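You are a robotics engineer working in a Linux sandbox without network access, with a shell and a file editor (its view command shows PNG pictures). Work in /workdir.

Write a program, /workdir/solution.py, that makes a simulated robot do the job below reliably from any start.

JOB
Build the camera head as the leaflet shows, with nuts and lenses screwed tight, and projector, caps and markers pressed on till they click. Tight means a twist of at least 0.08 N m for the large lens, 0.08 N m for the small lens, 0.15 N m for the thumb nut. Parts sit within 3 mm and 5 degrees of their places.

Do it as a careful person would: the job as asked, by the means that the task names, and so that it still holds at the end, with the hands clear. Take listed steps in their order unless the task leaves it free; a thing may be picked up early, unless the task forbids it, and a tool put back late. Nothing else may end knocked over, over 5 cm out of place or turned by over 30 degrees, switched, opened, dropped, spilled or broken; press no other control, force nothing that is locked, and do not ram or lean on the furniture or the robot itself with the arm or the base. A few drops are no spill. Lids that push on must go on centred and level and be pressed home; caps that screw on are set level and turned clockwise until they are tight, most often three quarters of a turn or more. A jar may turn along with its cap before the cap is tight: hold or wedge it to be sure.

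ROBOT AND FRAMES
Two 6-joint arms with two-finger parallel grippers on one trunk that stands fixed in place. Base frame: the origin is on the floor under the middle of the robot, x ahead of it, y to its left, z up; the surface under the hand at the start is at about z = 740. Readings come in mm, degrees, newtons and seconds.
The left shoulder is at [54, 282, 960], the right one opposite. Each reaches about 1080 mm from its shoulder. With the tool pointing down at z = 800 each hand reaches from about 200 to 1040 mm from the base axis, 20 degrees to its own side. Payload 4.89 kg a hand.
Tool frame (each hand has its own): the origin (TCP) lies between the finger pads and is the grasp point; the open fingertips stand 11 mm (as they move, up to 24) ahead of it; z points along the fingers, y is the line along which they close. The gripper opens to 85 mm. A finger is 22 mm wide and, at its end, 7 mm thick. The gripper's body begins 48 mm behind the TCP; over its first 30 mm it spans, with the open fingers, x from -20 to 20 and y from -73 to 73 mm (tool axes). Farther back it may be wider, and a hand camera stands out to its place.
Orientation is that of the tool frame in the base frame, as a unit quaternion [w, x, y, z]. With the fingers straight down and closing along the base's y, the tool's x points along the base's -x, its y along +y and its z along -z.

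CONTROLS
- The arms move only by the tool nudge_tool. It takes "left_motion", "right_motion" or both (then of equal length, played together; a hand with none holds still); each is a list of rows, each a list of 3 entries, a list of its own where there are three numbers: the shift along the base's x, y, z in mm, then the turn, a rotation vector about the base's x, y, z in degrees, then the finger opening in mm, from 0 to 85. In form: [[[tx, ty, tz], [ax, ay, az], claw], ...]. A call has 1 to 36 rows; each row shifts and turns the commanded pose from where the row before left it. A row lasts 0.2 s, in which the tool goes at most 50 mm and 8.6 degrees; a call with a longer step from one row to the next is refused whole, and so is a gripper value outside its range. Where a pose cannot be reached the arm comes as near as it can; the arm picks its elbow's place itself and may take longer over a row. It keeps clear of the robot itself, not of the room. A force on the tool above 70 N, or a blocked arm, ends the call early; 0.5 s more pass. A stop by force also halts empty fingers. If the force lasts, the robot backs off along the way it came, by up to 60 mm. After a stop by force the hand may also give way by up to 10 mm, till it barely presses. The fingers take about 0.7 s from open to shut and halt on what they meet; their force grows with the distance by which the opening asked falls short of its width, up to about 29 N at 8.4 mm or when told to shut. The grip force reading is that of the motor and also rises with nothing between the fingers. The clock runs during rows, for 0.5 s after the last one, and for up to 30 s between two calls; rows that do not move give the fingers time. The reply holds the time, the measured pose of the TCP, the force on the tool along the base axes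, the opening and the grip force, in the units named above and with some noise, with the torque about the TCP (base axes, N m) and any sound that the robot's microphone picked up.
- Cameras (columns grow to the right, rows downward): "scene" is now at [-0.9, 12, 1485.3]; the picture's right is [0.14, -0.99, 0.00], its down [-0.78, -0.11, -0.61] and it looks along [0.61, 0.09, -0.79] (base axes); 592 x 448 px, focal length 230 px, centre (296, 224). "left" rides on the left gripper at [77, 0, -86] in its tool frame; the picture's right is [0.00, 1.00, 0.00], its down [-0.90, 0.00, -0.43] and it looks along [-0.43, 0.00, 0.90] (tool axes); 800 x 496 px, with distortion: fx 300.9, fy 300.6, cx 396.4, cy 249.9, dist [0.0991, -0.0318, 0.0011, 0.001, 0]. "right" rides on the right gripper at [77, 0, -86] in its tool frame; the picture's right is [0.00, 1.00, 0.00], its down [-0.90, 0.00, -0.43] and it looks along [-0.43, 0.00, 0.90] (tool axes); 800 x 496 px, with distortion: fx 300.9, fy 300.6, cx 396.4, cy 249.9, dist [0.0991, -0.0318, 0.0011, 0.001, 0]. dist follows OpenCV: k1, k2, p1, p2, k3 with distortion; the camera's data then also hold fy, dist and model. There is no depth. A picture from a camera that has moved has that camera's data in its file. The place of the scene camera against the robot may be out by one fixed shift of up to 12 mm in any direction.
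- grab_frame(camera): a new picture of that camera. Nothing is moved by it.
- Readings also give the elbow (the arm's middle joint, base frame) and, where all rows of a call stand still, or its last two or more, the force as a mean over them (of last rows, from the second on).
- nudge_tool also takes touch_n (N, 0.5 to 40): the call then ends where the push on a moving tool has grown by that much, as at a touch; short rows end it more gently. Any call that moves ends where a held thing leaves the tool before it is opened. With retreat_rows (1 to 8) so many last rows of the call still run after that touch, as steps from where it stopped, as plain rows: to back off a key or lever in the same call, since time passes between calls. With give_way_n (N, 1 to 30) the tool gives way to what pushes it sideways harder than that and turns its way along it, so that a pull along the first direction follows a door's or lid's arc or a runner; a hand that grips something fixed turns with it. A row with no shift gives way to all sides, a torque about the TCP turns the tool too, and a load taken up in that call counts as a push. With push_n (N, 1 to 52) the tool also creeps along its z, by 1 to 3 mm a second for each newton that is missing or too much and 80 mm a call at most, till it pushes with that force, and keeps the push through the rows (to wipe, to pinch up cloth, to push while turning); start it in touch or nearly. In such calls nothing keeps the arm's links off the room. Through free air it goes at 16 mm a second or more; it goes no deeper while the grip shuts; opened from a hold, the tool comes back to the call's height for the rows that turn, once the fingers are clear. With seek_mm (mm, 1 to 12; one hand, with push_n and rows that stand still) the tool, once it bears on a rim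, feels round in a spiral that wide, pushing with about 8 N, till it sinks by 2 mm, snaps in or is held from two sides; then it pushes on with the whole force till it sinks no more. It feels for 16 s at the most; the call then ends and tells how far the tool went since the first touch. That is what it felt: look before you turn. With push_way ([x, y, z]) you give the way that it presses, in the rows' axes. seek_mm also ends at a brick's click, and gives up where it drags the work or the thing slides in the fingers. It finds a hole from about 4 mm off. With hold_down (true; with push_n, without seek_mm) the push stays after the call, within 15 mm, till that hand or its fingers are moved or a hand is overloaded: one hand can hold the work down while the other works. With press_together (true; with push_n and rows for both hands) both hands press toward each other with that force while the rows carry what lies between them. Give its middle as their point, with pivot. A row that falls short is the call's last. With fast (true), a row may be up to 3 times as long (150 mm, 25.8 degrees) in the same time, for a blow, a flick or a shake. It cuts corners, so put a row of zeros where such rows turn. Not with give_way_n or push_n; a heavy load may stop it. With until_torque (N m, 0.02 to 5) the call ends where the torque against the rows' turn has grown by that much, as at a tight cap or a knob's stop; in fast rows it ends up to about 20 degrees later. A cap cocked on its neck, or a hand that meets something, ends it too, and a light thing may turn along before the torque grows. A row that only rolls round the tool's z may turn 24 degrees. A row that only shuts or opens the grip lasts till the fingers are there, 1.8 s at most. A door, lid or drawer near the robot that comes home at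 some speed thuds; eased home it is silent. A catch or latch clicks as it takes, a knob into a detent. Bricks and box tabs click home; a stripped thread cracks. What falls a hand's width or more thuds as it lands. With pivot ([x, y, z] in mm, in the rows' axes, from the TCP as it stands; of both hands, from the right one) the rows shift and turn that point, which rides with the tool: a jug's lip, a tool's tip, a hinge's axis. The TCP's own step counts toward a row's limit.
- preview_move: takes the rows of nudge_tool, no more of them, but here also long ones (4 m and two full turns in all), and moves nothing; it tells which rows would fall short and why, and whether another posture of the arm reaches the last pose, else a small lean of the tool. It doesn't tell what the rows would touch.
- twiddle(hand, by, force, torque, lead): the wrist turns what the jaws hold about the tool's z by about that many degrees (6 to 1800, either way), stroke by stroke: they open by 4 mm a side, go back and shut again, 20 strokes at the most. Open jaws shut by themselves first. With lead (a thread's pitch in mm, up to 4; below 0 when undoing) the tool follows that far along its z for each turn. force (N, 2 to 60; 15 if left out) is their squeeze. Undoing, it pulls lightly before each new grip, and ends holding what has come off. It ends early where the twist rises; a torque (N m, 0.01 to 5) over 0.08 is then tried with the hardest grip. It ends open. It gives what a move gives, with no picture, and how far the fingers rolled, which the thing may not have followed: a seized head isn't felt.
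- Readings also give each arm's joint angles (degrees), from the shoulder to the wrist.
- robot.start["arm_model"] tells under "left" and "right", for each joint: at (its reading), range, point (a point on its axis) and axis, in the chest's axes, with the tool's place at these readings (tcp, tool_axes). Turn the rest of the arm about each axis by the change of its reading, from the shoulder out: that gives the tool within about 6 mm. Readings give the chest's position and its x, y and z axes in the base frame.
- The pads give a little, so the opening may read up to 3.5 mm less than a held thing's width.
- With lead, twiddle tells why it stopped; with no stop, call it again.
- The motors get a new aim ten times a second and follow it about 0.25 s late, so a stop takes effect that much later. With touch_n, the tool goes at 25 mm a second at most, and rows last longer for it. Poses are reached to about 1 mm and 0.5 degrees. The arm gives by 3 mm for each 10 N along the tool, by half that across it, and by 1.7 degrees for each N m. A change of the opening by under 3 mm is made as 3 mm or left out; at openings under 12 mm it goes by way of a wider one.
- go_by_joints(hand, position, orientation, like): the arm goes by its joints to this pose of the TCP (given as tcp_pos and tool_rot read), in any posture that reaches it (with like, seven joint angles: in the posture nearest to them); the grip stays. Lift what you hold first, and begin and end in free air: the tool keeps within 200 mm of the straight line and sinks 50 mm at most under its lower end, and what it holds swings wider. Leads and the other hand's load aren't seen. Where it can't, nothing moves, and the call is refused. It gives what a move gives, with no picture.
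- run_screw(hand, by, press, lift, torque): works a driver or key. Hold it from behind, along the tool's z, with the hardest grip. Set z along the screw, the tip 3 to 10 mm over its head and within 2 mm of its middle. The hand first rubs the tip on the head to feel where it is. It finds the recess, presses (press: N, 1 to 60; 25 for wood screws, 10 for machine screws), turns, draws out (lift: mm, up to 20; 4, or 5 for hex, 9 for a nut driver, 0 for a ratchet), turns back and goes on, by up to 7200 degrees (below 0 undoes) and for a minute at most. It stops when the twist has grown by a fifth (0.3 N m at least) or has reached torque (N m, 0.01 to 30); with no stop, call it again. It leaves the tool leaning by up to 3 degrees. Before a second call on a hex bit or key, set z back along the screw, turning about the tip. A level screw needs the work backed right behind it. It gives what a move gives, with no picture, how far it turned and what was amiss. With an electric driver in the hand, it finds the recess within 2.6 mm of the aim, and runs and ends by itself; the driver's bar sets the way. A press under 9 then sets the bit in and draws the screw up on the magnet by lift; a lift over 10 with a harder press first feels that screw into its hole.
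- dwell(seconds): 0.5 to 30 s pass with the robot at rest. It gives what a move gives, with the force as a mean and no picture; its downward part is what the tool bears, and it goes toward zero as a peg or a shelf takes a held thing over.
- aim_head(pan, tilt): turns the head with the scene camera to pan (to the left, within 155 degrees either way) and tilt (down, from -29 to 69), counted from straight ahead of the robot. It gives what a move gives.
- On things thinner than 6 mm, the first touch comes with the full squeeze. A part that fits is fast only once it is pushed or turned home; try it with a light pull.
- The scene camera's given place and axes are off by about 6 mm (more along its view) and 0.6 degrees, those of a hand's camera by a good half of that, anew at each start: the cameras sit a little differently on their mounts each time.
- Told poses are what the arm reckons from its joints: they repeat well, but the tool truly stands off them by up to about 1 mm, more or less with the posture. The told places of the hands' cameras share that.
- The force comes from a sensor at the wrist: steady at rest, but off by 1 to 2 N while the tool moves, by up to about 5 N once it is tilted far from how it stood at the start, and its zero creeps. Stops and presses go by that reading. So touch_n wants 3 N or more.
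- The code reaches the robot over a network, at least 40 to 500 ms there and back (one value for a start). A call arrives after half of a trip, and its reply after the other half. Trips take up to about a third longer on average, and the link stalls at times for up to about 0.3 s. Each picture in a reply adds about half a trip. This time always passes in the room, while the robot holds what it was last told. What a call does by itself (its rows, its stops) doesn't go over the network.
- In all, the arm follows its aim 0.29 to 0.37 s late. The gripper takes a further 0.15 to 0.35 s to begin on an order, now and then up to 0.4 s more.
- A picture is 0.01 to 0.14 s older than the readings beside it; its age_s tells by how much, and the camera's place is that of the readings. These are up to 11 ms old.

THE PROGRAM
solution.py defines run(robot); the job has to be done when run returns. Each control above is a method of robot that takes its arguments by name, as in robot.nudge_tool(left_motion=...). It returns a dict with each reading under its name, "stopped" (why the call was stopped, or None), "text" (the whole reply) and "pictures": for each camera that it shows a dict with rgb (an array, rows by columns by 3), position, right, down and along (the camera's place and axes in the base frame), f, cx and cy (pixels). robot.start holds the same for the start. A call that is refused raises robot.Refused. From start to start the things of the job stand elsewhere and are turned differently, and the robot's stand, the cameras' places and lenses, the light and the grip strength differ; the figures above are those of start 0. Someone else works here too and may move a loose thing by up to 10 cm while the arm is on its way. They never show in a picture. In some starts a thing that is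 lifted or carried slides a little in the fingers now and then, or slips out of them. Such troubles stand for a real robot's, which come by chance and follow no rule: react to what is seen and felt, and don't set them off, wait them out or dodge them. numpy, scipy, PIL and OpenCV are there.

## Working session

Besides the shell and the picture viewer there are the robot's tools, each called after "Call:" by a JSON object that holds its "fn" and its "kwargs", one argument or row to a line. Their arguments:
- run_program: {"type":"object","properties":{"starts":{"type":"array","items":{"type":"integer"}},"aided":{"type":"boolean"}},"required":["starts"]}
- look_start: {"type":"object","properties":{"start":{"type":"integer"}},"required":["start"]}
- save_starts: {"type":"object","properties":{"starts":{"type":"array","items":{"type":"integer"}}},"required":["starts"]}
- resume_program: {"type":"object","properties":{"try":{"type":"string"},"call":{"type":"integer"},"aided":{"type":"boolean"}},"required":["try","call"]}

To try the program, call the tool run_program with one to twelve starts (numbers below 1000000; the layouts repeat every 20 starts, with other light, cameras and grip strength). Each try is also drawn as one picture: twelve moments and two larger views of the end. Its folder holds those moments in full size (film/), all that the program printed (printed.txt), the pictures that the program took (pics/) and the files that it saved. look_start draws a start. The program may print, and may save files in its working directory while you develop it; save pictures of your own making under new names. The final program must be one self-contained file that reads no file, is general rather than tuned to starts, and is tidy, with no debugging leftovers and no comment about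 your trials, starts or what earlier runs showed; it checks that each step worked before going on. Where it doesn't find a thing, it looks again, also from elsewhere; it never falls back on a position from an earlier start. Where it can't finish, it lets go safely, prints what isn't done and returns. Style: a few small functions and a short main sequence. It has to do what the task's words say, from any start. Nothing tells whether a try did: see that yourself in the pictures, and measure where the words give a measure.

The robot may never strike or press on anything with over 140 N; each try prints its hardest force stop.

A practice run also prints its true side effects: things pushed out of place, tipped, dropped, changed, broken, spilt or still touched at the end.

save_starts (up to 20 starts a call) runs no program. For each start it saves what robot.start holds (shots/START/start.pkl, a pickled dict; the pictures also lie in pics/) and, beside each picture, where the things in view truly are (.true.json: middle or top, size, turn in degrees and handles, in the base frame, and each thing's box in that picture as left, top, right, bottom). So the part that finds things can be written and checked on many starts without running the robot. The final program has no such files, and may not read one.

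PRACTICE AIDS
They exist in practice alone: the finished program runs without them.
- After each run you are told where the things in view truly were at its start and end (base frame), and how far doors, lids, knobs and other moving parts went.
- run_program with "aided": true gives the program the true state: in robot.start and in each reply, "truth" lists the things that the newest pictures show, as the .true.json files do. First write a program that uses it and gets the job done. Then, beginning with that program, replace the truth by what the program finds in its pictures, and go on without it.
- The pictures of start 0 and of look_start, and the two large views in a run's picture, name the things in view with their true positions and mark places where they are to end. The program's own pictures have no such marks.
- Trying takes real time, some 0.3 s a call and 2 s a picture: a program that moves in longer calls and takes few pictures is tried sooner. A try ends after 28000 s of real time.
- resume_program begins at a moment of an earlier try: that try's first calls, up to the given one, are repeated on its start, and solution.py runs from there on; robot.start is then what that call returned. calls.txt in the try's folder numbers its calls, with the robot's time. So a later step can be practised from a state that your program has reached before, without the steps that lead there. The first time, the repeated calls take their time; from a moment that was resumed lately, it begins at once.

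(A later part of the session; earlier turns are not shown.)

```bash
cd /workdir && cat src/a_geometry.py src/b_things.py src/c_view.py
```

```text
"""Builds the camera head: cameras, projector, clamp plate, thumb nuts, lenses, caps, markers.

Things are found by fitting the edges of their known shapes to the hand cameras' pictures.
Lengths are in mm and angles in degrees, in the base frame unless said otherwise.
"""
from collections import namedtuple
from contextlib import suppress

import cv2
import numpy as np
from scipy import ndimage
from scipy.spatial import Delaunay
from scipy.spatial.transform import Rotation

TABLE, BOARD_TOP, FRAME_TOP = 740.0, 748.0, 762.0
X, Y, Z = np.eye(3)


class Trouble(Exception):
    """A step did not work out."""


# ---------------------------------------------------------------- poses and shapes

def turn(rotvec):
    return Rotation.from_rotvec(rotvec, degrees=True).as_matrix()


def rotvec_of(rot):
    return Rotation.from_matrix(rot).as_rotvec(degrees=True)


def unit(v):
    return v / (np.linalg.norm(v, axis=-1, keepdims=True) + 1e-12)


def heading(v):
    return np.degrees(np.arctan2(v[1], v[0]))


def angle_between(a, b):
    return np.degrees(np.arccos(np.clip(unit(a) @ unit(b), -1, 1)))


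def wrap(angle, period=360):
    return (angle + period / 2) % period - period / 2


def toward(angle):
    return np.array([np.cos(np.radians(angle)), np.sin(np.radians(angle)), 0 * angle])


def aligning(a, b):
    """The smallest turn that takes direction a to direction b."""
    return turn(unit(np.cross(a, b)) * angle_between(a, b))


def grid_of(*values):
    return np.stack(np.meshgrid(*values), -1).reshape(-1, len(values))


class Pose:
    """A rigid placement; `a * b` chains two, and calling one maps points."""

    def __init__(self, pos=(0, 0, 0), rot=np.eye(3)):
        self.pos, self.rot = np.array(pos, float), np.array(rot, float)

    def __call__(self, points):
        return np.asarray(points, float) @ self.rot.T + self.pos

    def __mul__(self, other):
        return Pose(self(other.pos), self.rot @ other.rot)

    def inverse(self):
        return Pose(-self.pos @ self.rot, self.rot.T)

    def shifted(self, by):
        return Pose(self.pos + by, self.rot)

    def turned(self, rot, about):
        return Pose(about + rot @ (self.pos - about), rot @ self.rot)

    @property
    def axis(self):
        return self.rot[:, 2]


def drum(diameter, z0, z1, x=0, y=0):
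    return 'drum', np.array([x, y, (z0 + z1) / 2]), np.array([diameter, diameter, z1 - z0]) / 2


def block(length, width, z0, z1, x=0, y=0):
    return 'block', np.array([x, y, (z0 + z1) / 2]), np.array([length, width, z1 - z0]) / 2


def ball(diameter, z):
    return 'ball', np.array([0, 0, z]), np.full(3, diameter / 2)


def line(a, b, spacing):
    """Rows of point and tangent along a straight edge."""
    count = max(2, round(np.linalg.norm(b - a) / spacing))
    points = a + (b - a) * (np.arange(count)[:, None] + 0.75) / (count + 0.5)
    return np.hstack([points, np.tile(unit(b - a), (count, 1))])


def circle(centre, radius, spacing, u=X, v=Y):
    """Rows of point and tangent round a circular edge."""
    a = np.linspace(0, 2 * np.pi, 4 * max(2, round(1.6 * radius / spacing)), endpoint=False)[:, None]
    return np.hstack([centre + radius * (np.cos(a) * u + np.sin(a) * v), np.cos(a) * v - np.sin(a) * u])


class Shape:
    """A union of drums, blocks and balls. Those of no height are lines on the surface."""

    def __init__(self, *pieces, spacing=2.5):
        self.pieces, self.spacing = pieces, spacing
        self.solids = [piece for piece in pieces if piece[2][2] > 0]
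        self.creases = np.vstack([edge for piece in pieces for edge in self.creases_of(*piece)])
        self.height = max(mid[2] + half[2] for _, mid, half in pieces)
        self.middle = self.height / 2 * Z
        self.skin = np.vstack([self.creases[:, :3]] + [
            mid + half * unit(grid_of(*[np.linspace(-1, 1, 4)] * 3)) for kind, mid, half in pieces if kind == 'ball'])
        self.extent = np.linalg.norm(self.skin - self.middle, axis=1).max()

    def creases_of(self, kind, mid, half):
        spacing = min(self.spacing, 2.5) if half[0] < 20 else self.spacing
        corners = half * [[1, 1, 0], [-1, 1, 0], [-1, -1, 0], [1, -1, 0]]
        for level in {-half[2], half[2]}:
            if kind == 'drum':
                yield circle(mid + level * Z, half[0], spacing)
            elif kind == 'block':
                yield from (line(*(mid + level * Z + corners[[i - 1, i]]), spacing) for i in range(4))
        if kind == 'block' and half[2] > 0:
            yield from (line(mid + c - half * Z, mid + c + half * Z, spacing) for c in corners)

    def outlines_of(self, kind, mid, half, eye):
        ray = (eye - mid) * ([1, 1, 0] if kind == 'drum' else 1)
        sine = half[0] / max(np.linalg.norm(ray), 1e-6)
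        if kind == 'block' or sine >= 1 or half[2] < 1.5:
            return
        side = unit(np.cross(ray, Z + 1e-6 * X))
        mid, reach = mid + half[0] * sine * unit(ray), half[0] * np.sqrt(1 - sine ** 2)
        if kind == 'ball':
            yield circle(mid, reach, 2, side, np.cross(unit(ray), side))
        else:
            for foot in (mid + reach * side, mid - reach * side):
                yield line(foot - half * Z, foot + half * Z, 2)

    def edges(self, eye):
        """Points and tangents of the edges that show from `eye`, in the shape's own frame."""
        rows = np.vstack([self.creases] + [e for solid in self.solids for e in self.outlines_of(*solid, eye)])
        steps = np.array([0.6, 1.5, 3, 5, 8, 12, 17, 23, 30, 38, 47])[:, None, None]
        shown = self.distance(rows[:, :3] + steps * unit(eye - rows[:, :3])).min(axis=0) > -0.05
        return rows[shown, :3], rows[shown, 3:]

    def distance(self, points):
        """Signed distance of points from the surface."""
        nearest = np.inf
        for kind, mid, half in self.solids:
            x, y, z = np.moveaxis(np.abs(points - mid), -1, 0)
            if kind == 'ball':
                over = [np.sqrt(x * x + y * y + z * z) - half[0]]
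            elif kind == 'drum':
                over = [np.hypot(x, y) - half[0], z - half[2]]
            else:
                over = [x - half[0], y - half[1], z - half[2]]
            deepest = np.max(over, axis=0)
            outside = np.sqrt(sum(np.maximum(o, 0) ** 2 for o in over))
            nearest = np.minimum(nearest, np.where(deepest > 0, outside, deepest))
        return nearest

    def resting(self, rot, spot):
        """The pose with this orientation in which the shape rests with its middle over the spot."""
        return Pose(spot - (rot @ self.middle) * [1, 1, 0] - (self.skin @ rot[2]).min() * Z, rot)


class Thing:
    def __init__(self, shape, pose, kind=None):
        self.shape, self.pose, self.kind = shape, pose, kind

    @property
    def tilt(self):
        return angle_between(self.pose.axis, Z)

    @property
    def middle(self):
        return self.pose(self.shape.middle)

    def distance(self, points):
        return self.shape.distance(self.pose.inverse()(points))


# ---------------------------------------------------------------- the things of the job

PINS, PITCH = [(-80, 35), (26, 35), (80, -35)], 0.8
FRAME = Shape(block(240, 87.6, -22, 0), drum(21, 0, 0), *[drum(4.8, 0, 9.4, x, y) for x, y in PINS], *[
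    piece for s in (-1, 1) for piece in (block(30.2, 30.2, 0, 0, 53.9 * s), block(31.9, 13.9, 0, 0, 50 * s, -34),
                                         drum(13.9, 0, 18, 104 * s), drum(4.9, 18, 32, 104 * s))], spacing=6)
BOARDS = [Shape(block(240, 200, -8, 0), block(8, 44, 0, 9, -76, 62), block(8, 44, 0, 9, 76, 62), spacing=8),
          Shape(block(200, 200, -8, 0), block(190, 6, 0, 4, 0, 96), spacing=8)]
LEAFLET, LEAFLET_LEAN = Shape(block(424, 310, -160, 0, 0, 153), spacing=50), turn(60 * X)
LEAFLET_LINES = np.vstack([line(LEAFLET_LEAN @ [a, up, 0], LEAFLET_LEAN @ [b, up, 0], 6) for a, b, up in (
    (-210, 210, 0), (9, 195, 13), (20, 185, 31), (20, 185, 68), (9, 195, 80), (-201, 201, 97))])


def camera_shape(bore):
    return Shape(block(29, 29, 0, 29.3), drum(28.3, 29.3, 41), drum(bore, 41, 41))


def lens_shape(thread, barrel, height, glass):
    return Shape(drum(thread, 0, 5), drum(barrel, 5, height - 10), drum(barrel, height - 15.7, height - 15.7),
                 drum(barrel - 2.2, height - 11, height - 0.6), drum(glass, height, height))


def cap_shape(diameter):
    return Shape(drum(diameter, 0, 10.5), drum(diameter - 4.2, 0, 0), spacing=2)


class Kind:
    """One kind of part. Its shape stands on its foot, and heights are counted from there.

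    colours: points, and there the bounds of log(red / green), log(blue / green) and brightness against the table;
    hold: its width between the fingers, the height where they take it, and where their tips end coming from above;
    seats: the places of its foot on the frame;
    entry: how far over its seat it first bears when it misses, and when it is well centred;
    period: the turn after which it fits again, 0 if it is round; lying: its tilt when it has fallen over;
    clicks: it is pressed home; torque: it is screwed home.
    """

    def __init__(self, name, shape, colours, hold, seats, entry, period=0, lying=90, clicks=False, torque=0):
        self.name, self.shape, self.colours, self.seats = name, shape, colours, np.array(seats, float)
        (self.width, self.waist, self.tips), (self.rim, self.sunk) = hold, entry
        self.period, self.lying, self.clicks, self.torque = period, lying, clicks, torque


BLUE, RED, BRASS = (-2, -0.03, 0.15, 2, 0.1, 2), (0.3, 3, -0.4, 0.4, 0.1, 2), (-0.1, 0.5, -2, -0.35, 0.15, 1.6)
WOOD, BLACK, GREY = (0.05, 0.35, -0.6, -0.1, 0.4, 1.3), (-0.9, 0.7, -0.5, 1, 0, 0.6), (-0.3, 0.25, -0.3, 0.35)
PLATE = Kind('clamp plate', Shape(block(227.7, 45.8, 0, 8), drum(21.5, 8, 8), *[
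    drum(d, 8, 8, x * s) for s in (-1, 1) for d, x in ((30.1, 54), (5.8, 104))], spacing=5),
    [(25 * X + 4 * Z, GREY + (0, 0.55))], (46, 5, 0), [(0, 0, 18)], (15, 0), period=180)
PROJECTOR = Kind('dot projector', Shape(drum(20.1, 1, 39), drum(18.2, 0, 40)),
                 [(20 * Z, BRASS)], (20, 27, 20), [(0, 0, -12)], (12, 3), clicks=True)
KINDS = [
    Kind('blue camera', camera_shape(25.7), [(12 * Z, BLUE)], (29, 22, 16), [(-54, 0, -12)], (12, 0), period=90),
    Kind('red camera', camera_shape(17.2), [(12 * Z, RED)], (29, 22, 16), [(54, 0, -12)], (12, 0), period=90),
    PROJECTOR,
    PLATE,
    Kind('thumb nut', Shape(drum(14, 0, 3.5), drum(21.4, 3.5, 14), drum(5.3, 14, 14), drum(5.3, 0, 0), spacing=1.8),
         [(10 * Z, GREY + (0.1, 3))], (21.4, 8.7, 3), [(-104, 0, 26), (104, 0, 26)], (7, 5), torque=0.15),
    Kind('large lens', lens_shape(25.4, 34.4, 40, 25.3), [(12 * Z, BLACK)], (34, 22, 15), [(-54, 0, 25)], (4, 3), torque=0.08),
    Kind('small lens', lens_shape(16.4, 28.3, 32, 19), [(12 * Z, BLACK)], (28, 16, 10), [(54, 0, 25)], (4, 3), torque=0.08),
    Kind('large lens cap', cap_shape(37), [(7 * Z, GREY + (0.25, 1.3))], (38, 6, 2), [(-54, 0, 58)], (7, 1.5), clicks=True),
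    Kind('small lens cap', cap_shape(31), [(7 * Z, GREY + (0.25, 1.3))], (32, 6, 2), [(54, 0, 50)], (7, 1.5), clicks=True),
    Kind('tracking marker', Shape(drum(12.8, 0, 14), drum(5.7, 13, 27), ball(19.1, 35.4)),
         [(7 * Z, BLACK), (35 * Z, GREY + (0.4, 2))], (19, 35.4, 27.5), [(x, y, 0) for x, y in PINS], (10, 3), lying=85, clicks=True)]


# ---------------------------------------------------------------- pictures and edge fitting

def fingertip(opening):
    """How far the fingertips stand ahead of the TCP."""
    return np.interp(opening, [0, 22, 40, 60, 75, 85], [23.9, 23.8, 22.6, 19.0, 14.7, 10.8])


def told_place(picture):
    axes = np.array([picture['right'], picture['down'], picture['along']], float).T
    return Pose(picture['position'], Rotation.from_matrix(axes).as_matrix())


class View:
    """A hand camera's picture. The hand's `mount` corrects the camera's told place."""

    def __init__(self, picture, hand, leaflet=None):
        self.hand, self.told, self.opening = hand, told_place(picture), hand.opening
        self.tool, self.leaflet, self.held = self.told * hand.bracket.inverse(), leaflet, []
        self.focal = np.array([picture['f'], picture['fy']])
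        self.centre = np.array([picture['cx'], picture['cy']])
        self.dist = picture['dist']
        self.image = cv2.GaussianBlur(picture['rgb'].astype(np.float32), (0, 0), 0.7)
        self.energy, self.size = edge_energy(self.image, 0.8), np.array(self.image.shape[1::-1])

    @property
    def camera(self):
        return self.told * self.hand.mount

    def project(self, points):
        x, y, z = np.moveaxis(self.camera.inverse()(points), -1, 0)
        x, y = (np.clip(v / np.maximum(z, 1), -1.6, 1.6) for v in (x, y))
        k1, k2, p1, p2, k3 = self.dist
        rr = x * x + y * y
        gain = 1 + rr * (k1 + rr * (k2 + rr * k3)) + 2 * (p1 * y + p2 * x)
        return np.stack([x * gain + p2 * rr, y * gain + p1 * rr], -1) * self.focal + self.centre

    def shows(self, points):
        """Which points lie in the picture and are not behind the gripper or the leaflet."""
        to_tool = self.tool.inverse()
        eye = to_tool(self.camera.pos)
        ray = to_tool(points) - eye
        share = np.minimum(1, (fingertip(self.opening) + 2 - eye[2]) / np.maximum(ray[..., 2], 1e-3))
        x, y = eye[0] + share * ray[..., 0], eye[1] + share * ray[..., 1]
        clear = (x > 15) | (np.abs(y) < self.opening / 2 + 1) & (ray[..., 0] > -1.45 * ray[..., 2])
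        if self.leaflet:
            eye, end = (self.leaflet.pose.inverse()(p) for p in (self.camera.pos, points))
            crossing = eye + (end - eye) * eye[2] / np.maximum(eye[2] - end[..., 2:], 1e-3)
            clear &= (end[..., 2] > 0) | (LEAFLET.distance(crossing) > 5)
        pixels = self.project(points)
        return clear & np.all((pixels > 4) & (pixels < self.size - 5), axis=-1) & (ray[..., 2] > 0)

    def read(self, pixels, image=None):
        pixels = pixels.astype(np.float32)
        return cv2.remap(self.image if image is None else image, pixels[..., 0], pixels[..., 1],
                         cv2.INTER_LINEAR, borderMode=cv2.BORDER_REPLICATE)

    def edges(self, shape, pose, others=()):
        """The visible edge points of a placed shape, their pixels and their normals in the picture."""
        eye = self.camera.pos
        points, tangents = shape.edges(pose.inverse()(eye))
        points, tangents = pose(points), tangents @ pose.rot.T
        shown = self.shows(points)
        for other in list(others) + self.held:
            path = points + np.arange(2, 140, 5)[:, None, None] * unit(eye - points)
            shown &= other.distance(path).min(axis=0) > 1
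        points, tangents = points[shown], tangents[shown]
        pixels = self.project(points)
        along = unit(self.project(points + 0.2 * tangents) - pixels)
        return points, pixels, along[:, ::-1] * [-1, 1]

    def nearest_edge(self, pixels, normals, reach):
        """How far along each normal the likeliest edge in the picture lies, and how clear it is (0 to 1)."""
        offsets = np.arange(-reach - 1.5, reach + 1.6, 0.5)
        grid = pixels[:, None] + offsets[:, None] * normals[:, None]
        along = (normals[:, ::-1] * [1, -1])[:, None]
        before, middle, after = (self.read(grid + k * along) for k in (-1, 0, 1))
        profile = (before + middle + after) / 3
        slope = np.linalg.norm(profile[:, 2:] - profile[:, :-2], axis=2)
        crosswise = np.linalg.norm(after - before, axis=2)[:, 2:-2] / 2
        low, top, high, offsets = slope[:, :-2], slope[:, 1:-1], slope[:, 2:], offsets[2:-2]
        clarity = top ** 2 / (top ** 2 + 4 * crosswise ** 2 + 30) * ((top >= low) & (top > high))
        best = (clarity * top ** 0.3 * np.exp(-0.5 * (offsets / reach) ** 2)).argmax(axis=1)
        low, top, high, clarity = (a[np.arange(len(best)), best] for a in (low, top, high, clarity))
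        return offsets[best] + np.clip(0.25 * (low - high) / np.minimum(low - 2 * top + high, -1e-6), -0.3, 0.3), clarity


Match = namedtuple('Match', 'pose quality evidence')


def edge_terms(view, shape, pose, others, reach):
    """For each visible edge point: itself, its pull per mm of shift, its miss in pixels and its clarity."""
    points, pixels, normals = view.edges(shape, pose, others)
    if len(points) == 0:
        return points, points, np.zeros(0), np.zeros(0)
    pull = np.stack([((view.project(points + 0.1 * e) - pixels) * normals).sum(1) / 0.1 for e in np.eye(3)], 1)
    return (points, pull) + view.nearest_edge(pixels, normals, reach)


def fit(shape, pose, views, spread, reaches=(6, 4, 3, 2, 1.5), others=(), axes=np.eye(3), calibrate=()):
    """Moves a shape onto the edges in the views; tells its pose, and what share and how many of its edges match.

    `spread` is the doubt about the given pose: three shifts and three turns, along `axes`.
    The camera mounts of the hands in `calibrate` are corrected as well.
    """
    doubt = np.array(list(spread) + [3, 3, 6, 0.4, 0.4, 0.4] * len(calibrate), float)
    moved = np.zeros(len(doubt))
    for reach in reaches:
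        middle = pose(shape.middle)
        rows, misses, weights, facing = [], [], [], []
        for view in views:
            points, pull, miss, clarity = edge_terms(view, shape, pose, others, reach)
            camera = view.camera
            by_mount = -np.hstack([pull @ camera.rot, np.radians(np.cross(points - camera.pos, pull)) @ camera.rot])
            rows.append(np.hstack([pull @ axes, np.radians(np.cross(points - middle, pull)) @ axes]
                                  + [by_mount * (hand is view.hand) for hand in calibrate]))
            misses.append(miss)
            weights.append(clarity)
            facing.append(unit(pull[:, :2] + 0.3 * pull[:, 2:]))
        rows, misses, weights = np.vstack(rows), np.concatenate(misses), np.concatenate(weights)
        step = np.zeros(len(doubt))
        for scale in (reach, reach / 2, reach / 3, reach / 3):
            weight = 0.5 * weights / (1 + ((misses - rows @ step) / scale) ** 2) ** 2
            step = np.linalg.solve(rows.T * weight @ rows + np.diag(doubt ** -2),
                                   rows.T @ (weight * misses) - moved / doubt ** 2)
        moved += step
        pose = pose.turned(turn(axes @ step[3:6]), middle).shifted(axes @ step[:3])
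        for hand, change in zip(calibrate, step[6:].reshape(-1, 6)):
            hand.mount = hand.mount * Pose(change[:3], turn(change[3:]))
    matched = weights * np.exp(-((misses - rows @ step) / 1.2) ** 2)
    sides = np.abs(np.vstack(facing) @ toward(np.arange(0, 180, 22.5))[:2]) ** 6
    quality = (matched @ sides / (sides.sum(axis=0) + 4)).min()
    return Match(pose, quality, (quality - 0.1) * len(matched) / len(views))
```

```bash
cd /workdir && cat src/d_hand.py src/e_search.py
```

```text
# ---------------------------------------------------------------- the hands

EYE, SIGHT, DOWN = np.array([77.0, 0, -86]), unit(np.array([-0.53, 0, 1])), turn(180 * Y)


def downward(pos, yaw=0, tilt=0):
    """A tool pose with the fingers down and tilted toward `yaw`; the camera is on the other side."""
    return Pose(pos, turn(yaw * Z) @ turn(-tilt * Y) @ DOWN)


def pointing(axis, camera_side):
    """The tool's orientation with its fingers along `axis` and its camera toward `camera_side`."""
    y = unit(np.cross(axis, camera_side))
    return np.array([np.cross(y, unit(axis)), y, unit(axis)]).T


def gripper_balls(opening):
    """Rows of middle and radius that outline the gripper and its camera, in the tool's frame."""
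    tip, face, across = fingertip(opening), opening / 2, np.linspace(-11, 11, 5)
    half = np.vstack([grid_of(across, face + np.array([0, 4, 8]), [tip], [0]),
                      grid_of(across, face + np.array([0, 6.5, 13]), tip - np.array([7, 15, 24]), [0]),
                      grid_of([-8, 8], face + np.array([8, 17, 26]), tip - np.array([41, 54]), [8]),
                      grid_of([0], [10, 32, 54], [-68], [21]), grid_of([0], [0], [-122, -165], [43]),
                      grid_of([-42, 50, 72, 88], [9], [-93, -110], [18])])
    return np.vstack([half, half * [1, -1, 1, 1]])


class Hand:
    def __init__(self, robot, side):
        self.robot, self.side, self.sign = robot, side, 1 if side == 'left' else -1
        self.shoulder = np.array([60, 420 * self.sign, 960])
        self.home = downward([330, 430 * self.sign, 1080])
        self.mount, self.white, self.calibrated = Pose(), None, False
        self.asked, self.snapped = 85.0, False
        self.part = self.grasp = self.grip = self.width = None
        self.note(robot.start)
        self.bracket = self.pose.inverse() * told_place(robot.start['pictures'][side])

    def note(self, reply):
        w, x, y, z = reply[self.side + '_tool_rot']
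        self.pose = Pose(reply[self.side + '_tcp_pos'], Rotation.from_quat([x, y, z, w]).as_matrix())
        self.opening = reply[self.side + '_width']
        self.stopped = reply['stopped']
        self.snapped |= any('snap' in row or 'click' in row for row in reply['text'].splitlines() if row.startswith('heard'))
        if self.part:
            self.part.pose = self.pose * self.grip

    def wrist(self, pos, axis):
        """The middles of the three wrist joints, and the tool's orientation at no wrist roll."""
        last = pos - 242 * axis
        out = last - self.shoulder
        swing = np.arctan2(out[1], out[0]) + self.sign * np.arcsin(134 / max(np.hypot(*out[:2]), 135))
        across = np.array([-np.sin(swing), np.cos(swing), 0])
        ahead = unit(np.cross(axis, across))
        return last - [0 * Z, 100 * ahead, 100 * ahead - 127 * self.sign * across], pointing(axis, -ahead)

    def roll(self, tool):
        return heading(tool.rot[:, 0] @ self.wrist(tool.pos, tool.axis)[1])

    def stretch(self, tool):
        return np.linalg.norm(self.wrist(tool.pos, tool.axis)[0][2] - self.shoulder)

    def reaches(self, tool):
        out = tool.pos - 242 * tool.axis - self.shoulder
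        return (np.hypot(*out[:2]) > 240 and self.sign * tool.pos[1] > -300
                and 200 < self.stretch(tool) < 808 and abs(self.roll(tool)) < 165)

    def strain(self, tool):
        """How awkward a pose is for the arm."""
        return ((angle_between(tool.axis, -Z) / 45) ** 3 + (self.roll(tool) / 160) ** 2
                + max(0, self.stretch(tool) - 730) / 50 + max(0, 380 - self.stretch(tool)) / 80)

    def balls(self, tool, opening):
        """Rows of middle and radius that outline the hand and its wrist at this pose."""
        balls, wrist = gripper_balls(opening), self.wrist(tool.pos, tool.axis)[0]
        return np.vstack([np.insert(tool(balls[:, :3]), 3, balls[:, 3], 1), np.insert(wrist, 3, 58, 1)])

    def way(self, start, goal, stride=45):
        """Poses from start to goal that keep the wrist roll inside its range."""
        rolls = self.roll(start), self.roll(goal)
        count = int(max(np.linalg.norm(goal.pos - start.pos) / stride, abs(rolls[1] - rolls[0]) / 8)) + 1
        while True:
            poses = [start]
            for t in np.arange(1, count + 1) / count:
                pos, axis = (1 - t) * start.pos + t * goal.pos, unit((1 - t) * start.axis + t * goal.axis)
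                poses.append(Pose(pos, self.wrist(pos, axis)[1] @ turn(np.interp(t, [0, 1], rolls) * Z)))
            most = max(np.linalg.norm(rotvec_of(b.rot @ a.rot.T)) for a, b in zip(poses, poses[1:]))
            if most < 8.3:
                return poses[1:]
            count = int(count * most / 8) + 1

    def play(self, steps, **options):
        """Runs rows of shift and turn at the opening asked, until they end or are stopped."""
        self.stopped = None
        rows = [[list(map(float, shift)), list(map(float, spin)), float(self.asked)] for shift, spin in steps]
        for first in range(0, len(rows), 36):
            self.note(self.robot.nudge_tool(**{self.side + '_motion': rows[first:first + 36]}, **options))
            if self.stopped:
                return

    def move(self, *goals, stride=45, **options):
        poses = [self.pose]
        for goal in goals:
            poses += self.way(poses[-1], goal, stride) + [goal] * (1 if goal is goals[-1] else 2)
        self.play([(b.pos - a.pos, rotvec_of(b.rot @ a.rot.T)) for a, b in zip(poses, poses[1:])], **options)

    def rest(self, rows=2, **options):
        self.play([(0 * Z, 0 * Z)] * rows, **options)

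    def set_opening(self, opening):
        self.asked = np.clip(opening, 0, 85)
        self.rest(1)

    def check_hold(self):
        if self.part and self.opening < self.width - 6:
            name, self.part = self.part.kind.name, None
            raise Trouble(f'the {name} slipped out of the fingers')


# ---------------------------------------------------------------- searching the pictures

CORNER, CELL, CELLS = np.array([280.0, -620]), 2, (464, 672)
LEVEL, CLOSE = (4, 4, 0.5, 0.05, 0.05, 3), (9, 7, 5, 3, 2, 1.5)


def top_view(view, height):
    """The picture laid onto a level plane, as cells over the table, and which cells it shows."""
    x, y = (CORNER[i] + CELL * (8 * np.arange(CELLS[i] // 8) + 3.5) for i in (0, 1))
    points = np.stack(np.broadcast_arrays(x[:, None], y, height), -1)
    pixels, shown = (cv2.resize(a.astype(np.float32), CELLS[::-1]) for a in (view.project(points), view.shows(points)))
    return view.read(pixels), shown > 0.99


def edge_energy(image, blur):
    """The squared slopes of a picture: along its columns, crossed, along its rows."""
    u, v = (cv2.Sobel(image, cv2.CV_32F, dx, 1 - dx, scale=1 / 8) for dx in (1, 0))
    return cv2.GaussianBlur(np.dstack([(u * u).sum(2), (u * v).sum(2), (v * v).sum(2)]), (0, 0), blur)


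def hues(rgb):
    """log(red / green), log(blue / green) and brightness of colours given against the table's."""
    red, green, blue = np.moveaxis(rgb + 0.01, -1, 0)
    return np.stack([np.log(red / green), np.log(blue / green), (red + green + blue) / 3], -1)


def within(colour, bounds):
    return np.all((colour > bounds[::2]) & (colour < bounds[1::2]), axis=-1)


def fused(views, height, measure):
    """The mean over the views of a measure of their top views."""
    total, count = 0, 0.5
    for view in views:
        image, shown = top_view(view, height)
        total += np.atleast_3d(measure(image, view.hand.white)) * shown[..., None]
        count += shown[..., None]
    return (total / count).astype(np.float32)


def edge_directions(image, white):
    """Edges as vectors at twice their angle, so that the two ways along an edge count alike."""
    uu, uv, vv = np.moveaxis(edge_energy(image, 1.2), -1, 0)
    return np.dstack([uu - vv, -2 * uv]) / (uu + vv + 12)[..., None]


def find_outline(lines, patches, height, views, yaws, avoid=()):
    """The pose at this height that best matches level edges `lines`, and `patches` of points and their colour."""
    def coarse(z, measure):
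        return cv2.resize(fused(views, height + z, measure), None, fx=0.5, fy=0.5, interpolation=cv2.INTER_AREA)

    def gathered(image, points, weights):
        kernel = np.zeros((2 * half + 1,) * 2, np.float32)
        np.add.at(kernel, tuple(np.round(points[:, :2] / (2 * CELL)).astype(int).T + half), weights)
        return cv2.filter2D(image, -1, kernel, borderType=cv2.BORDER_CONSTANT)

    half = int(np.hypot(lines[:, 0], lines[:, 1]).max() / (2 * CELL)) + 2
    edges = [(coarse(z, edge_directions), lines[lines[:, 2].round() == z]) for z in np.unique(lines[:, 2].round())]
    colours = [(coarse(0, lambda image, white: within(hues(image / white), bounds)), at) for at, bounds in patches]
    cells = np.insert(CORNER + CELL * (2 * np.indices(np.array(CELLS) // 2).transpose(1, 2, 0) + 0.5), 2, height, -1)
    free = np.all([cells[..., 2] > 0] + [thing.distance(cells) > 30 for thing in avoid], axis=0)
    best = -np.inf, None
    for yaw in yaws:
        spin = turn(yaw * Z).T
        score = sum(gathered(image, points @ spin, 0.25 / len(points)) for image, points in colours)
        for image, rows in edges:
            doubled = 2 * np.radians(yaw + heading(rows[:, 3:].T))
            for channel, weights in enumerate((np.cos(doubled), np.sin(doubled))):
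                score += gathered(image[..., channel], rows[:, :3] @ spin, weights / len(lines))
        top = np.unravel_index(np.argmax(score * free), score.shape)
        if score[top] > best[0]:
            best = score[top], Pose(cells[top], turn(yaw * Z))
    return best[1]


def top_lines(shape, z=0):
    return shape.creases[np.abs(shape.creases[:, 2] - z) < 0.1] - [0, 0, z, 0, 0, 0]


def levelled(pose, height):
    return Pose(pose.pos * [1, 1, 0] + height * Z, turn(heading(pose.rot[:, 0]) * Z))


def find_frame(views):
    labels = [(grid_of(x + np.arange(-12, 13, 4), [-38, -30], [0]), colour) for x, colour in ((-50, BLUE), (50, RED))]
    return find_outline(top_lines(FRAME), labels, FRAME_TOP, views, range(0, 360, 3))


def find_board(shape, views, avoid):
    wood = grid_of(*[np.arange(-90, 91, 15)] * 2, [0]), WOOD
    pose = find_outline(top_lines(shape), [wood], BOARD_TOP, views, range(-132, -47, 3), avoid)
    return levelled(fit(shape, pose, nearest_views(views, pose.pos, 4), LEVEL).pose, BOARD_TOP)


def find_leaflet(views, avoid):
    return find_outline(LEAFLET_LINES, [], TABLE, views, range(-126, -53, 2), avoid) * Pose(rot=LEAFLET_LEAN)


def find_plate(views):
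    dark = grid_of(np.arange(-108, 109, 8), [-19, 19], [0]), PLATE.colours[0][1]
    poses = [find_outline(top_lines(PLATE.shape, 8), [dark], top, views, range(0, 180, 3)) for top in (748, 756, 765, 795)]
    return max((fit(PLATE.shape, pose.shifted(-8 * Z), nearest_views(views, pose.pos, 4), (3, 3, 2, 2, 2, 3))
                for pose in poses), key=lambda match: match.quality)


def calibrate(hand, frame, views):
    """Corrects the place of a hand's camera from its views of the frame; returns the frame's match."""
    tries = []
    for shift in (0 * X, 4 * X, -4 * X, 4 * Y, -4 * Y):
        hand.mount = Pose()
        tries.append((fit(FRAME, frame.shifted(shift), views, (10, 10, 0.01, 0.01, 0.01, 3),
                          (12, 10, 8, 6, 5, 4, 3, 2, 1.5, 1.5), calibrate=[hand]), hand.mount))
    match, hand.mount = max(tries, key=lambda one: one[0].quality)
    return match


def nearest_views(views, point, count):
    """The nearest of the views that show the surroundings of the point, or failing that the nearest one."""
    around = point + grid_of([-18, 18], [-18, 18], [0])
    views = sorted(views, key=lambda view: np.linalg.norm(view.camera.pos - point))
    return [view for view in views if view.shows(around).all()][:count] or views[:1]


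def colour_share(views, points, bounds):
    """How many of the points, as a share, show this colour."""
    return np.mean([within(hues(view.read(view.project(points)[None]) / view.hand.white), bounds) for view in views])


def has_colours(kind, pose, views):
    around = grid_of(*[[-3, 0, 3]] * 3)
    return all(colour_share(views, pose(point + around), bounds) > 0.4 for point, bounds in kind.colours)


def stands_out(image, white):
    ground = cv2.medianBlur(image.astype(np.uint8), 35).astype(np.float32)
    differs = np.linalg.norm(image - ground, axis=2) / (np.linalg.norm(ground, axis=2) + 1)
    return np.clip(differs * 4 - 0.2, 0, 1) * (ground.mean(axis=2) > 0.35 * white.mean())


def find_blobs(views, height, avoid):
    """Places away from the things to avoid where something small stands out from its surroundings."""
    cells = np.insert(CORNER + CELL * np.indices(CELLS).transpose(1, 2, 0), 2, height, -1)
    marks = fused(views, height, stands_out)[..., 0]
    for thing in avoid:
        marks *= np.minimum(thing.distance(cells), thing.distance(cells + 11 * Z)) > 4
    for step, size in ((cv2.MORPH_CLOSE, 3), (cv2.MORPH_OPEN, 5)):
        marks = cv2.morphologyEx(marks, step, cv2.getStructuringElement(cv2.MORPH_ELLIPSE, (size, size)))
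    uu, uv, vv = (ndimage.gaussian_filter(marks, 6, order) * 36 for order in ((2, 0), (1, 1), (0, 2)))
    roundness, marks = -(uu + vv) / 2 - np.hypot((uu - vv) / 2, uv), ndimage.gaussian_filter(marks, 5)
    return list(cells[(marks == ndimage.maximum_filter(marks, 11)) & (marks > 0.12) & (roundness > 0.025)])


def rests_of(kind):
    """The orientations in which a part can rest, each with how usual it is."""
    yaws = [turn(yaw * Z) for yaw in range(0, 360, 15)]
    flat = yaws[:kind.period // 15 or 1]
    return ([(rot, 1) for rot in flat] + [(rot @ turn(180 * X), 0.7) for rot in flat]
            + [(rot @ turn(kind.lying * Y), 0.95) for rot in yaws])


def slide_onto_edges(shape, pose, views):
    """Shifts a placed shape over the table to where its edges match best; returns the evidence and the pose."""
    shifts = grid_of(np.arange(-20, 21, 2), np.arange(-20, 21, 2), [0])
    middle, evidence = pose(shape.middle), np.zeros(len(shifts))
    for view in views:
        _, pixels, normals = view.edges(shape, pose)
        if len(pixels):
            moved = pixels + (view.project(middle + shifts) - view.project(middle))[:, None]
            uu, uv, vv = np.moveaxis(view.read(moved, view.energy), -1, 0)
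            across = uu * normals[:, 0] ** 2 + 2 * uv * normals[:, 0] * normals[:, 1] + vv * normals[:, 1] ** 2
            evidence += ((across / (across + 3 * (uu + vv - across) + 25)) - 0.2).sum(axis=1)
    return evidence.max(), pose.shifted(shifts[evidence.argmax()])


def level_under(points, supports):
    """The heights of the table, or of the highest of the supports, under points."""
    heights = np.arange(TABLE, TABLE + 50)
    columns = (points * [1, 1, 0])[..., None, :] + (heights[:, None] - 0.4) * Z
    return (heights * np.any([thing.distance(columns) < 0 for thing in supports], axis=0)).max(axis=-1).clip(TABLE)


def match_part(kind, spot, views, supports):
    """The best match of a part of this kind that rests near the spot, if any has its colours. On a step it may lean."""
    ring = toward(np.arange(0, 360, 15)).T
    levels = level_under(spot + 24 * ring, supports)
    beds = [(level, np.eye(3), 0.3) for level in set(levels)]
    if len(beds) > 1:
        beds.append((levels.min(), turn(18 * unit(np.cross((levels - levels.mean()) @ ring, Z))), 8))
    guesses = []
    for level, lean, doubt in beds:
        for rot, usual in rests_of(kind):
            evidence, pose = slide_onto_edges(kind.shape, kind.shape.resting(lean @ rot, spot * [1, 1, 0] + level * Z), views)
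            guesses.append((evidence * usual, pose, usual * (1 - doubt / 100), (3, 3, 0.5 + doubt / 3, doubt, doubt, 8)))
    guesses = [guess for guess in sorted(guesses, key=lambda guess: -guess[0])[:30] if has_colours(kind, guess[1], views)]
    matches = [(fit(kind.shape, pose, views, spread, (3, 2, 1.5, 1.5)), usual) for _, pose, usual, spread in guesses[:5]]
    return max(matches, key=lambda one: one[0].evidence * one[1], default=[None])[0]


def find_parts(wanted, spots, views, supports, known, least=0.15):
    """Tells which of the wanted kinds lie at the spots, besides the known things."""
    matches, wanted, found = [], list(wanted), []
    for spot in spots:
        close, around = nearest_views(views, spot, 3), spot + grid_of(*[np.arange(-18, 19, 3)] * 2, [0])
        for kind in set(wanted):
            if colour_share(close, around, kind.colours[0][1]) > 0.04:
                match = match_part(kind, spot, close, supports)
                if match and match.quality > least:
                    matches.append((match.evidence, Thing(kind.shape, match.pose, kind)))
    for _, part in sorted(matches, key=lambda one: -one[0]):
        core = part.pose(0.7 * part.shape.skin + 0.3 * part.shape.middle)
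        if part.kind in wanted and all(thing.distance(core).min() > 0 for thing in known + found):
            wanted.remove(part.kind)
            found.append(part)
    return found


def window_up(pose, views):
    """The projector's pose, turned end for end if the views show its dark window at the foot."""
    votes = 0
    for end, outward in ((pose(40 * Z), pose.axis), (pose.pos, -pose.axis)):
        for view in views:
            facing = unit(view.camera.pos - end) @ outward
            if facing > 0.35 and view.shows(end):
                centre, rim = (np.median(view.read(view.project(end + circle(0 * Z, r, 1)[None, :, :3] @ pose.rot.T)), (0, 1))
                               for r in (2, 7.2))
                votes += facing * (outward @ pose.axis) * (min(np.linalg.norm(centre - rim) / np.linalg.norm(rim), 0.8) - 0.35)
    return pose if votes >= 0 else pose * Pose(40 * Z, turn(180 * Y))
```

```bash
cd /workdir && cat src/f_bench.py src/g_plan.py
```

```text
# ---------------------------------------------------------------- moving and looking

WALL = -690
STATIONS = {'right': [(480, -280, 0), (620, -280, 0), (760, -280, 0), (880, -280, 0), (960, -250, 25)],
            'left': [(480, 380, 0), (620, 380, 0), (760, 380, 0), (890, 380, 0), (970, 280, 25),
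                     (820, 80, 0), (700, 60, 0), (590, 60, 0), (480, 60, 0)]}


class Bench:
    """What is known of the things on the table, and the hands' ways among them."""

    def __init__(self, robot):
        self.robot, self.hands = robot, [Hand(robot, side) for side in STATIONS]
        self.frame = self.leaflet = self.area = self.handled = None
        self.boards, self.loose, self.mounted = [], [], []

    @property
    def things(self):
        return [thing for thing in [self.frame, self.leaflet] + self.boards + self.loose + self.mounted if thing]

    @property
    def supports(self):
        return self.boards + [self.frame] + self.mounted

    def missing(self):
        """The kinds of the parts that are not yet mounted, one entry for each part."""
        return [kind for kind in KINDS for _ in kind.seats[sum(part.kind is kind for part in self.mounted):]]

    def set_frame(self, pose):
        pose = levelled(pose, FRAME_TOP)
        for part in self.mounted:
            part.pose = pose * self.frame.pose.inverse() * part.pose
        self.frame = Thing(FRAME, pose)

    def room(self, points, radii=0, skip=None):
        """For each set of balls, its least distance from the table, the wall and the things."""
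        gaps = np.minimum(points[..., 2] - TABLE, points[..., 1] - WALL)
        for thing in self.things:
            near = np.linalg.norm(points - thing.middle, axis=-1) < thing.shape.extent + radii + 40
            if thing is not skip and near.any():
                gaps[near] = np.minimum(gaps[near], thing.distance(points[near]))
        return (gaps - radii).min(axis=-1)

    def skyline(self):
        """The height above which nothing is in the way even if it has been moved, the leaflet apart once it is found."""
        return max([799] + [part.pose.pos[2] + part.shape.height + 4 for part in self.mounted]) if self.leaflet else 1015

    def flies(self, hand, tool):
        """Whether the hand and its load are over the skyline here and clear of everything."""
        balls = hand.balls(tool, hand.opening if hand.part else hand.asked)
        if hand.part:
            balls = np.vstack([balls, np.insert((tool * hand.grip)(hand.part.shape.skin), 3, 0, 1)])
        return (balls[:, 2] - balls[:, 3]).min() > self.skyline() and self.room(balls[:, :3], balls[:, 3], hand.part) > 11

    def route(self, hand, start, goal):
        """The corners of the lowest clear way from start to goal, if there is one."""
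        for height in np.arange(min(start.pos[2], goal.pos[2]), 1150, 12):
            over = [pose.shifted(max(0, height - pose.pos[2]) * Z) for pose in (start, goal)]
            if all(self.flies(hand, pose) for pose in over) and all(
                    self.flies(hand, pose) and hand.stretch(pose) < 815 for pose in hand.way(*over, 25)):
                return [pose for pose, low in zip(over, (start, goal)) if height > low.pos[2]] + [goal]

    def travel(self, hand, goal):
        """Takes the hand over everything in its way to the goal, once the other hand has made room."""
        for other in self.hands:
            if other is not hand and goal is not hand.home and np.linalg.norm(other.pose.pos - other.home.pos) > 20:
                self.travel(other, other.home)
        corners = self.route(hand, hand.pose, goal)
        if not corners:
            via = downward([600, 300 * hand.sign, 1060])
            legs = self.route(hand, hand.pose, via), self.route(hand, via, goal)
            if not all(legs):
                raise Trouble('there is no clear way for the arm')
            corners = legs[0] + legs[1]
        low = not self.flies(hand, goal)
        hand.move(*corners[:-1] if low else corners)
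        if low and not hand.stopped:
            hand.move(goal, stride=5, touch_n=8)
        hand.check_hold()
        if hand.stopped:
            raise Trouble('the arm was stopped on its way')

    def look(self, hand):
        return View(self.robot.grab_frame(camera=hand.side)['pictures'][hand.side], hand, self.leaflet)

    def look_at(self, hand, point, side, tilt=12):
        """A close picture of the point, taken from about the direction `side`."""
        options = grid_of(range(-165, 181, 15), [0, 12, 25, 40], [190, 205, 235, 290])
        for off, lean, distance in options[np.argsort(np.abs(options - [0, tilt, 190]) @ [1 / 15, 1 / 10, 1 / 35])]:
            tool = downward(point, side + off + 180, lean) * Pose(-EYE - distance * SIGHT)
            sight = np.linspace(point, tool(EYE), 12)[3:]
            if hand.reaches(tool) and self.flies(hand, tool) and self.room(sight) > 4:
                self.travel(hand, tool)
                return self.look(hand)
        raise Trouble('there is no place to look from')

    def look_round(self, hand, point):
        side = heading(hand.shoulder - point)
        return [self.look_at(hand, point, side + off, tilt) for off, tilt in ((-90, 0), (0, 25), (0, 0), (90, 0))]

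    def find_fixtures(self, views):
        """Finds the large things: frame, boards, leaflet and, while it is loose, the clamp plate."""
        for view in views:
            view.leaflet = None
        guesses = [find_frame(views)] + ([self.frame.pose] if self.frame else [])
        self.set_frame(max((self.match_frame(pose, nearest_views(views, pose.pos, 5)) for pose in guesses),
                           key=lambda match: match.quality).pose)
        self.boards, self.loose = [], []
        for shape in BOARDS:
            self.boards.append(Thing(shape, find_board(shape, views, [self.frame] + self.boards)))
        if PLATE in self.missing():
            plate = find_plate(views)
            self.loose = [Thing(PLATE.shape, plate.pose, PLATE)] if plate.quality > 0.15 else []
        self.leaflet = Thing(LEAFLET, find_leaflet(views, [self.frame] + self.boards + self.loose))
        for view in views:
            view.leaflet = self.leaflet

    def match_frame(self, pose, views):
        """Fits the frame from this pose on, leaving out what the parts on it hide."""
        hiding = [Thing(part.shape, pose * self.frame.pose.inverse() * part.pose) for part in self.mounted]
        return fit(FRAME, levelled(pose, FRAME_TOP), views, LEVEL, (10, 7, 5, 3, 2, 1.5, 1.5), hiding)

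    def calibrate(self, hand, views):
        """Takes close views of the frame and corrects the place of the hand's camera by them."""
        close = self.look_round(hand, self.frame.pose.pos)
        match = calibrate(hand, self.frame.pose, [view for view in views if view.hand is hand] + close)
        if match.quality < 0.15:
            raise Trouble('the frame was not found')
        self.set_frame(match.pose)
        hand.calibrated = True
        return close

    def match_seated(self, kind, seat, views):
        """The pose of a part of this kind that stands in its seat, home or not; None if the views show none."""
        home = self.frame.pose * Pose(seat)
        match = fit(kind.shape, home.shifted(kind.sunk / 2 * Z), views, (1, 1, 4, 3, 3, 1), CLOSE, [self.frame] + self.mounted)
        if match.quality > 0.24 and has_colours(kind, match.pose, views):
            return match.pose

    def search_frame(self, kind, seat, near):
        """Looks from close by for a part that was lost near this place, on the frame or beside it."""
        point = near * [1, 1, 0] + FRAME_TOP * Z
        views = self.look_round(min(self.hands, key=lambda hand: np.linalg.norm(hand.shoulder - point)), point)
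        pose = self.match_seated(kind, seat, views)
        spots = point + grid_of(*[[-45, -15, 15, 45]] * 2, [0])
        return [Thing(kind.shape, pose, kind)] if pose else find_parts([kind], spots, views, self.supports, self.things, 0.28)

    def survey(self, shift=0, lost=None):
        """Looks over the whole table and finds everything anew. `lost`: kind, seat and last place of a missed part."""
        views = []
        for hand in self.hands:
            hand.asked = 85
            for x, y, tilt in STATIONS[hand.side]:
                self.travel(hand, downward([x - abs(shift), y + shift, 1035], shift / 2, tilt))
                views.append(self.look(hand))
            hand.white = np.median([np.median(view.image[:280], (0, 1)) for view in views if view.hand is hand], 0)
        self.find_fixtures(views)
        close = [view for hand in self.hands[::-1] if not hand.calibrated for view in self.calibrate(hand, views)]
        if close:
            self.find_fixtures(views)
        wanted = [kind for kind in self.missing() if kind is not PLATE]
        if lost and lost[0] in wanted and self.frame.distance(lost[2] * [1, 1, 0] + FRAME_TOP * Z) < 60:
            for part in self.search_frame(*lost):
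                self.loose.append(part)
                wanted.remove(part.kind)
        spots = find_blobs(views, TABLE + 10, [self.frame, self.leaflet] + self.loose + self.mounted)
        self.loose += find_parts(wanted, spots, views + close, self.boards, self.things)
        if self.area is None:
            standing = [thing.pose(thing.shape.skin) for thing in self.things]
            self.area = Delaunay(np.vstack([skin[skin[:, 2] < FRAME_TOP, :2] for skin in standing]))

    def inspect(self, hand, part):
        """Measures a loose part from close by."""
        kind, home = part.kind, heading(hand.shoulder - part.middle)
        first = home + (wrap(heading(part.pose.axis) - home, 180) if 45 < part.tilt < 135 else 45)
        sides = [first, first - np.copysign(90, first - home)]
        hand.asked = 85
        views = [self.look_at(hand, part.middle, side) for side in
                 sorted(sides, key=lambda side: angle_between(toward(side), hand.pose.rot[:, 0]))]
        match = match_part(kind, part.middle, views, self.supports) if kind is not PLATE else None
        for start in [part.pose] + ([match.pose] if match else []):
            free = fit(kind.shape, start, views, (3, 3, 3, 8, 8, 8), others=[self.frame] + self.mounted)
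            if has_colours(kind, free.pose, views) and free.evidence > (1.2 * match.evidence if match else 0):
                match = free
        if not match or match.quality < 0.22:
            raise Trouble(f'the {kind.name} is not where it was')
        part.pose = window_up(match.pose, views) if kind is PROJECTOR else match.pose


# ---------------------------------------------------------------- choosing grasps and places

TILTS = [0, -20, 20, -33, 33, -45, 45, -57, 57]
Grasp = namedtuple('Grasp', 'cost hand grip width opening spin pitch')
Transfer = namedtuple('Transfer', 'cost grasp goal seated')


def crowding(bench, hand, tool, part, openings, lifts=(0,)):
    """How cramped the fingers are at this pose, open and shut, for each lift of the tool; infinite if they don't fit."""
    balls = np.vstack([hand.balls(tool, opening) for opening in openings])
    shifts = np.vstack([0 * X] + [margin * toward(np.arange(0, 360, 90) + heading(tool.rot[:, 1])).T for margin in (2.5, 6)])
    points = balls[:, :3] + (np.outer(lifts, Z)[:, None] + shifts)[:, :, None]
    fits = bench.room(points, balls[:, 3], part) > 1.2
    return np.where(fits[:, 0], 3 * ~fits[:, :5].all(axis=1) + ~fits.all(axis=1), np.inf)


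def grasps_of(bench, hand, part, pitches, endwise=False):
    """The best grasps for each pitch: the angle between the fingers and the part's axis, 0 from its top."""
    kind = part.kind
    width, held = (part.shape.height, part.middle) if endwise else (kind.width, part.pose(kind.waist * Z))
    spins = np.arange(0, 360, kind.period or 15) + (0 if kind.period else heading(part.pose.rot[2]))
    for pitch in pitches:
        grasps, depth = [], 11 if pitch else kind.waist - kind.tips
        for spin in spins:
            rot = part.pose.rot @ turn(spin * Z) @ turn(pitch * Y) @ DOWN @ turn(90 * endwise * Z)
            tool = Pose(held - (fingertip(width) - depth) * rot[:, 2], rot)
            if (abs(rot[2, 1]) > (0.35 if kind.period else 0.15) or rot[2, 2] > -0.48
                    or not hand.reaches(tool) or not hand.reaches(tool.shifted(70 * Z))):
                continue
            lifts = np.arange(0, 13, 1.0)
            lifts = lifts[(lifts * abs(rot[2, 0]) < 8.6) & (depth + lifts * rot[2, 2] > 2)]
            for opening, penalty in ((width + 16, 0), (width + 7, 1.5)):
                costs = crowding(bench, hand, tool, part, (width, opening), lifts) + lifts / 6 + penalty
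                grip = tool.shifted(lifts[costs.argmin()] * Z).inverse() * part.pose
                grasps.append(Grasp(costs.min() + hand.strain(tool), hand, grip, width, opening, spin, pitch))
                if costs.min() < 3:
                    break
        yield from sorted((grasp for grasp in grasps if np.isfinite(grasp.cost)), key=lambda grasp: grasp.cost)[:2]


def best_goal(bench, part, grasp, goals, headroom):
    """Of pairs of cost and pose for the part, the one that suits the arm best, with its whole cost."""
    hand, options, best = grasp.hand, [], (np.inf, None)
    for cost, goal in goals:
        tool = goal * grasp.grip.inverse()
        if tool.axis[2] < -0.48 and hand.reaches(tool) and hand.reaches(tool.shifted(headroom * Z)):
            options.append((cost + hand.strain(tool), goal, tool))
    for cost, goal, tool in sorted(options, key=lambda option: option[0]):
        if cost < best[0]:
            cost += crowding(bench, hand, tool, part, (grasp.width, grasp.width + 11))[0]
            best = (cost, goal) if cost < best[0] else best
    return best


def seat_goals(bench, kind, seat, grasp):
    """The part's poses on its seat; those are better from which the hand's camera sees much of the frame."""
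    for yaw in range(0, 360, kind.period or 15):
        pose = Pose(seat, turn(yaw * Z))
        eye = (pose * grasp.grip.inverse())(EYE)
        yield max(0, abs(eye[0]) - 60) / 40, bench.frame.pose * pose


def free_spots(bench, part, hands):
    """Level places with room round them that one of the hands reaches from above, the nearest to the part first."""
    spots = grid_of(np.arange(400, 950, 25), np.arange(-450, 500, 25), [0.0])
    ring = np.vstack([0 * X, 30 * toward(np.arange(0, 360, 30)).T])
    levels = level_under(spots[:, None] + ring, bench.boards)
    spots[:, 2] = levels[:, 0]
    free = (np.ptp(levels, axis=1) == 0) & (bench.area.find_simplex((spots[:, None] + ring)[..., :2]) >= 0).all(axis=1)
    for thing in bench.things:
        if thing is not part and thing not in bench.boards:
            free &= thing.distance(spots + 20 * Z) > 45
    spots = [spot for spot in spots[free] if any(
        hand.reaches(downward(spot + 100 * Z)) and hand.stretch(downward(spot + 100 * Z)) < 770 for hand in hands)]
    return sorted(spots, key=lambda spot: np.linalg.norm(spot - part.middle))


def rest_goals(bench, part, grasp, spots, lean):
    """The part's poses, leaning so about the fingers' closing line, on some of the spots that the hand reaches."""
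    hand, shape = grasp.hand, part.shape
    spots = [spot for spot in spots if hand.stretch(downward(spot + 60 * Z)) < 830]
    for spot in spots[:3] + spots[3:200:len(spots) // 12 + 1]:
        for yaw in range(0, 360, 20):
            goal = shape.resting(turn(yaw * Z) @ turn(lean * Y) @ turn(-grasp.spin * Z), spot)
            if lean and angle_between(goal.axis, (hand.shoulder - spot) * [1, 1, 0]) > 70:
                continue
            if part.kind is PLATE and not lies_free(bench, part, goal):
                continue
            yield np.linalg.norm(spot - part.middle) / 300, goal


def lies_free(bench, part, goal):
    core, skin = (goal(scale * part.shape.skin) for scale in (0.5, 1.05))
    return (np.ptp(level_under(core, bench.boards)) == 0 and (bench.area.find_simplex(core[:, :2]) >= 0).all()
            and bench.room(skin + 2 * Z, 0, part) > 1.5)


def fitters(bench, kind, seat):
    """The hands that reach the seat from above."""
    tool = downward(bench.frame.pose(seat) + (kind.tips + 24 + 40) * Z)
    return [hand for hand in bench.hands if hand.reaches(tool) and hand.stretch(tool) < 803]


def plan(bench, part, seat, preferred=None):
    """The part's next transfer: onto its seat if that can be done, else upright to a free spot, else lying there."""
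    def best(hands, pitches, goals_of, seated=False, endwise=False):
        transfers = []
        for grasp in (grasp for hand in hands for grasp in grasps_of(bench, hand, part, pitches, endwise)):
            cost, goal = best_goal(bench, part, grasp, goals_of(grasp), 40 if seated else 70)
            transfers.append(Transfer(cost + grasp.cost - 2 * (grasp.hand is preferred), grasp, goal, seated))
        return min((t for t in transfers if np.isfinite(t.cost)), key=lambda t: t.cost, default=None)

    def seated(grasp):
        return seat_goals(bench, part.kind, seat, grasp)

    def upright(grasp):
        return rest_goals(bench, part, grasp, spots, 0)

    def lying(grasp):
        return rest_goals(bench, part, grasp, spots, -np.sign(grasp.pitch) * part.kind.lying)

    hands = fitters(bench, part.kind, seat)
    spots = free_spots(bench, part, hands)
    transfer = (best(*((bench.hands, TILTS) if part.kind is PLATE else (hands, [0])), seated, seated=True)
                or best(bench.hands, TILTS, upright)
                or best(bench.hands, [sign * pitch for sign in (-1, 1) for pitch in (60, 90, 120, 135, 147)], lying)
                or best(bench.hands, [-90, 90], lying, endwise=True))
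    if not transfer:
        raise Trouble(f'the {part.kind.name} is out of reach')
    return transfer


def frame_move(bench):
    """Where the frame has to be drawn so that every seat is within reach; None if it can stay."""
    def worst(pose):
        return max(min(hand.stretch(downward(pose(seat) + (kind.tips + 64) * Z)) for hand in bench.hands)
                   for kind in KINDS for seat in kind.seats)

    def cost(pose):
        hits = bench.room(pose(top_lines(FRAME)[:, :3]) - 15 * Z, 0, bench.frame) < 3
        return (np.linalg.norm(pose.pos - now.pos) + 1.5 * angle_between(pose.rot[:, 0], now.rot[:, 0])
                + 40 * hits + 10 * max(0, worst(pose) - 780))

    now = bench.frame.pose
    if worst(now) > 795:
        return min((now.turned(turn(spin * Z), now.pos).shifted(length * toward(way))
                    for length, way, spin in grid_of([10, 20, 30, 40], range(120, 241, 20), range(-20, 21, 10))), key=cost)
```

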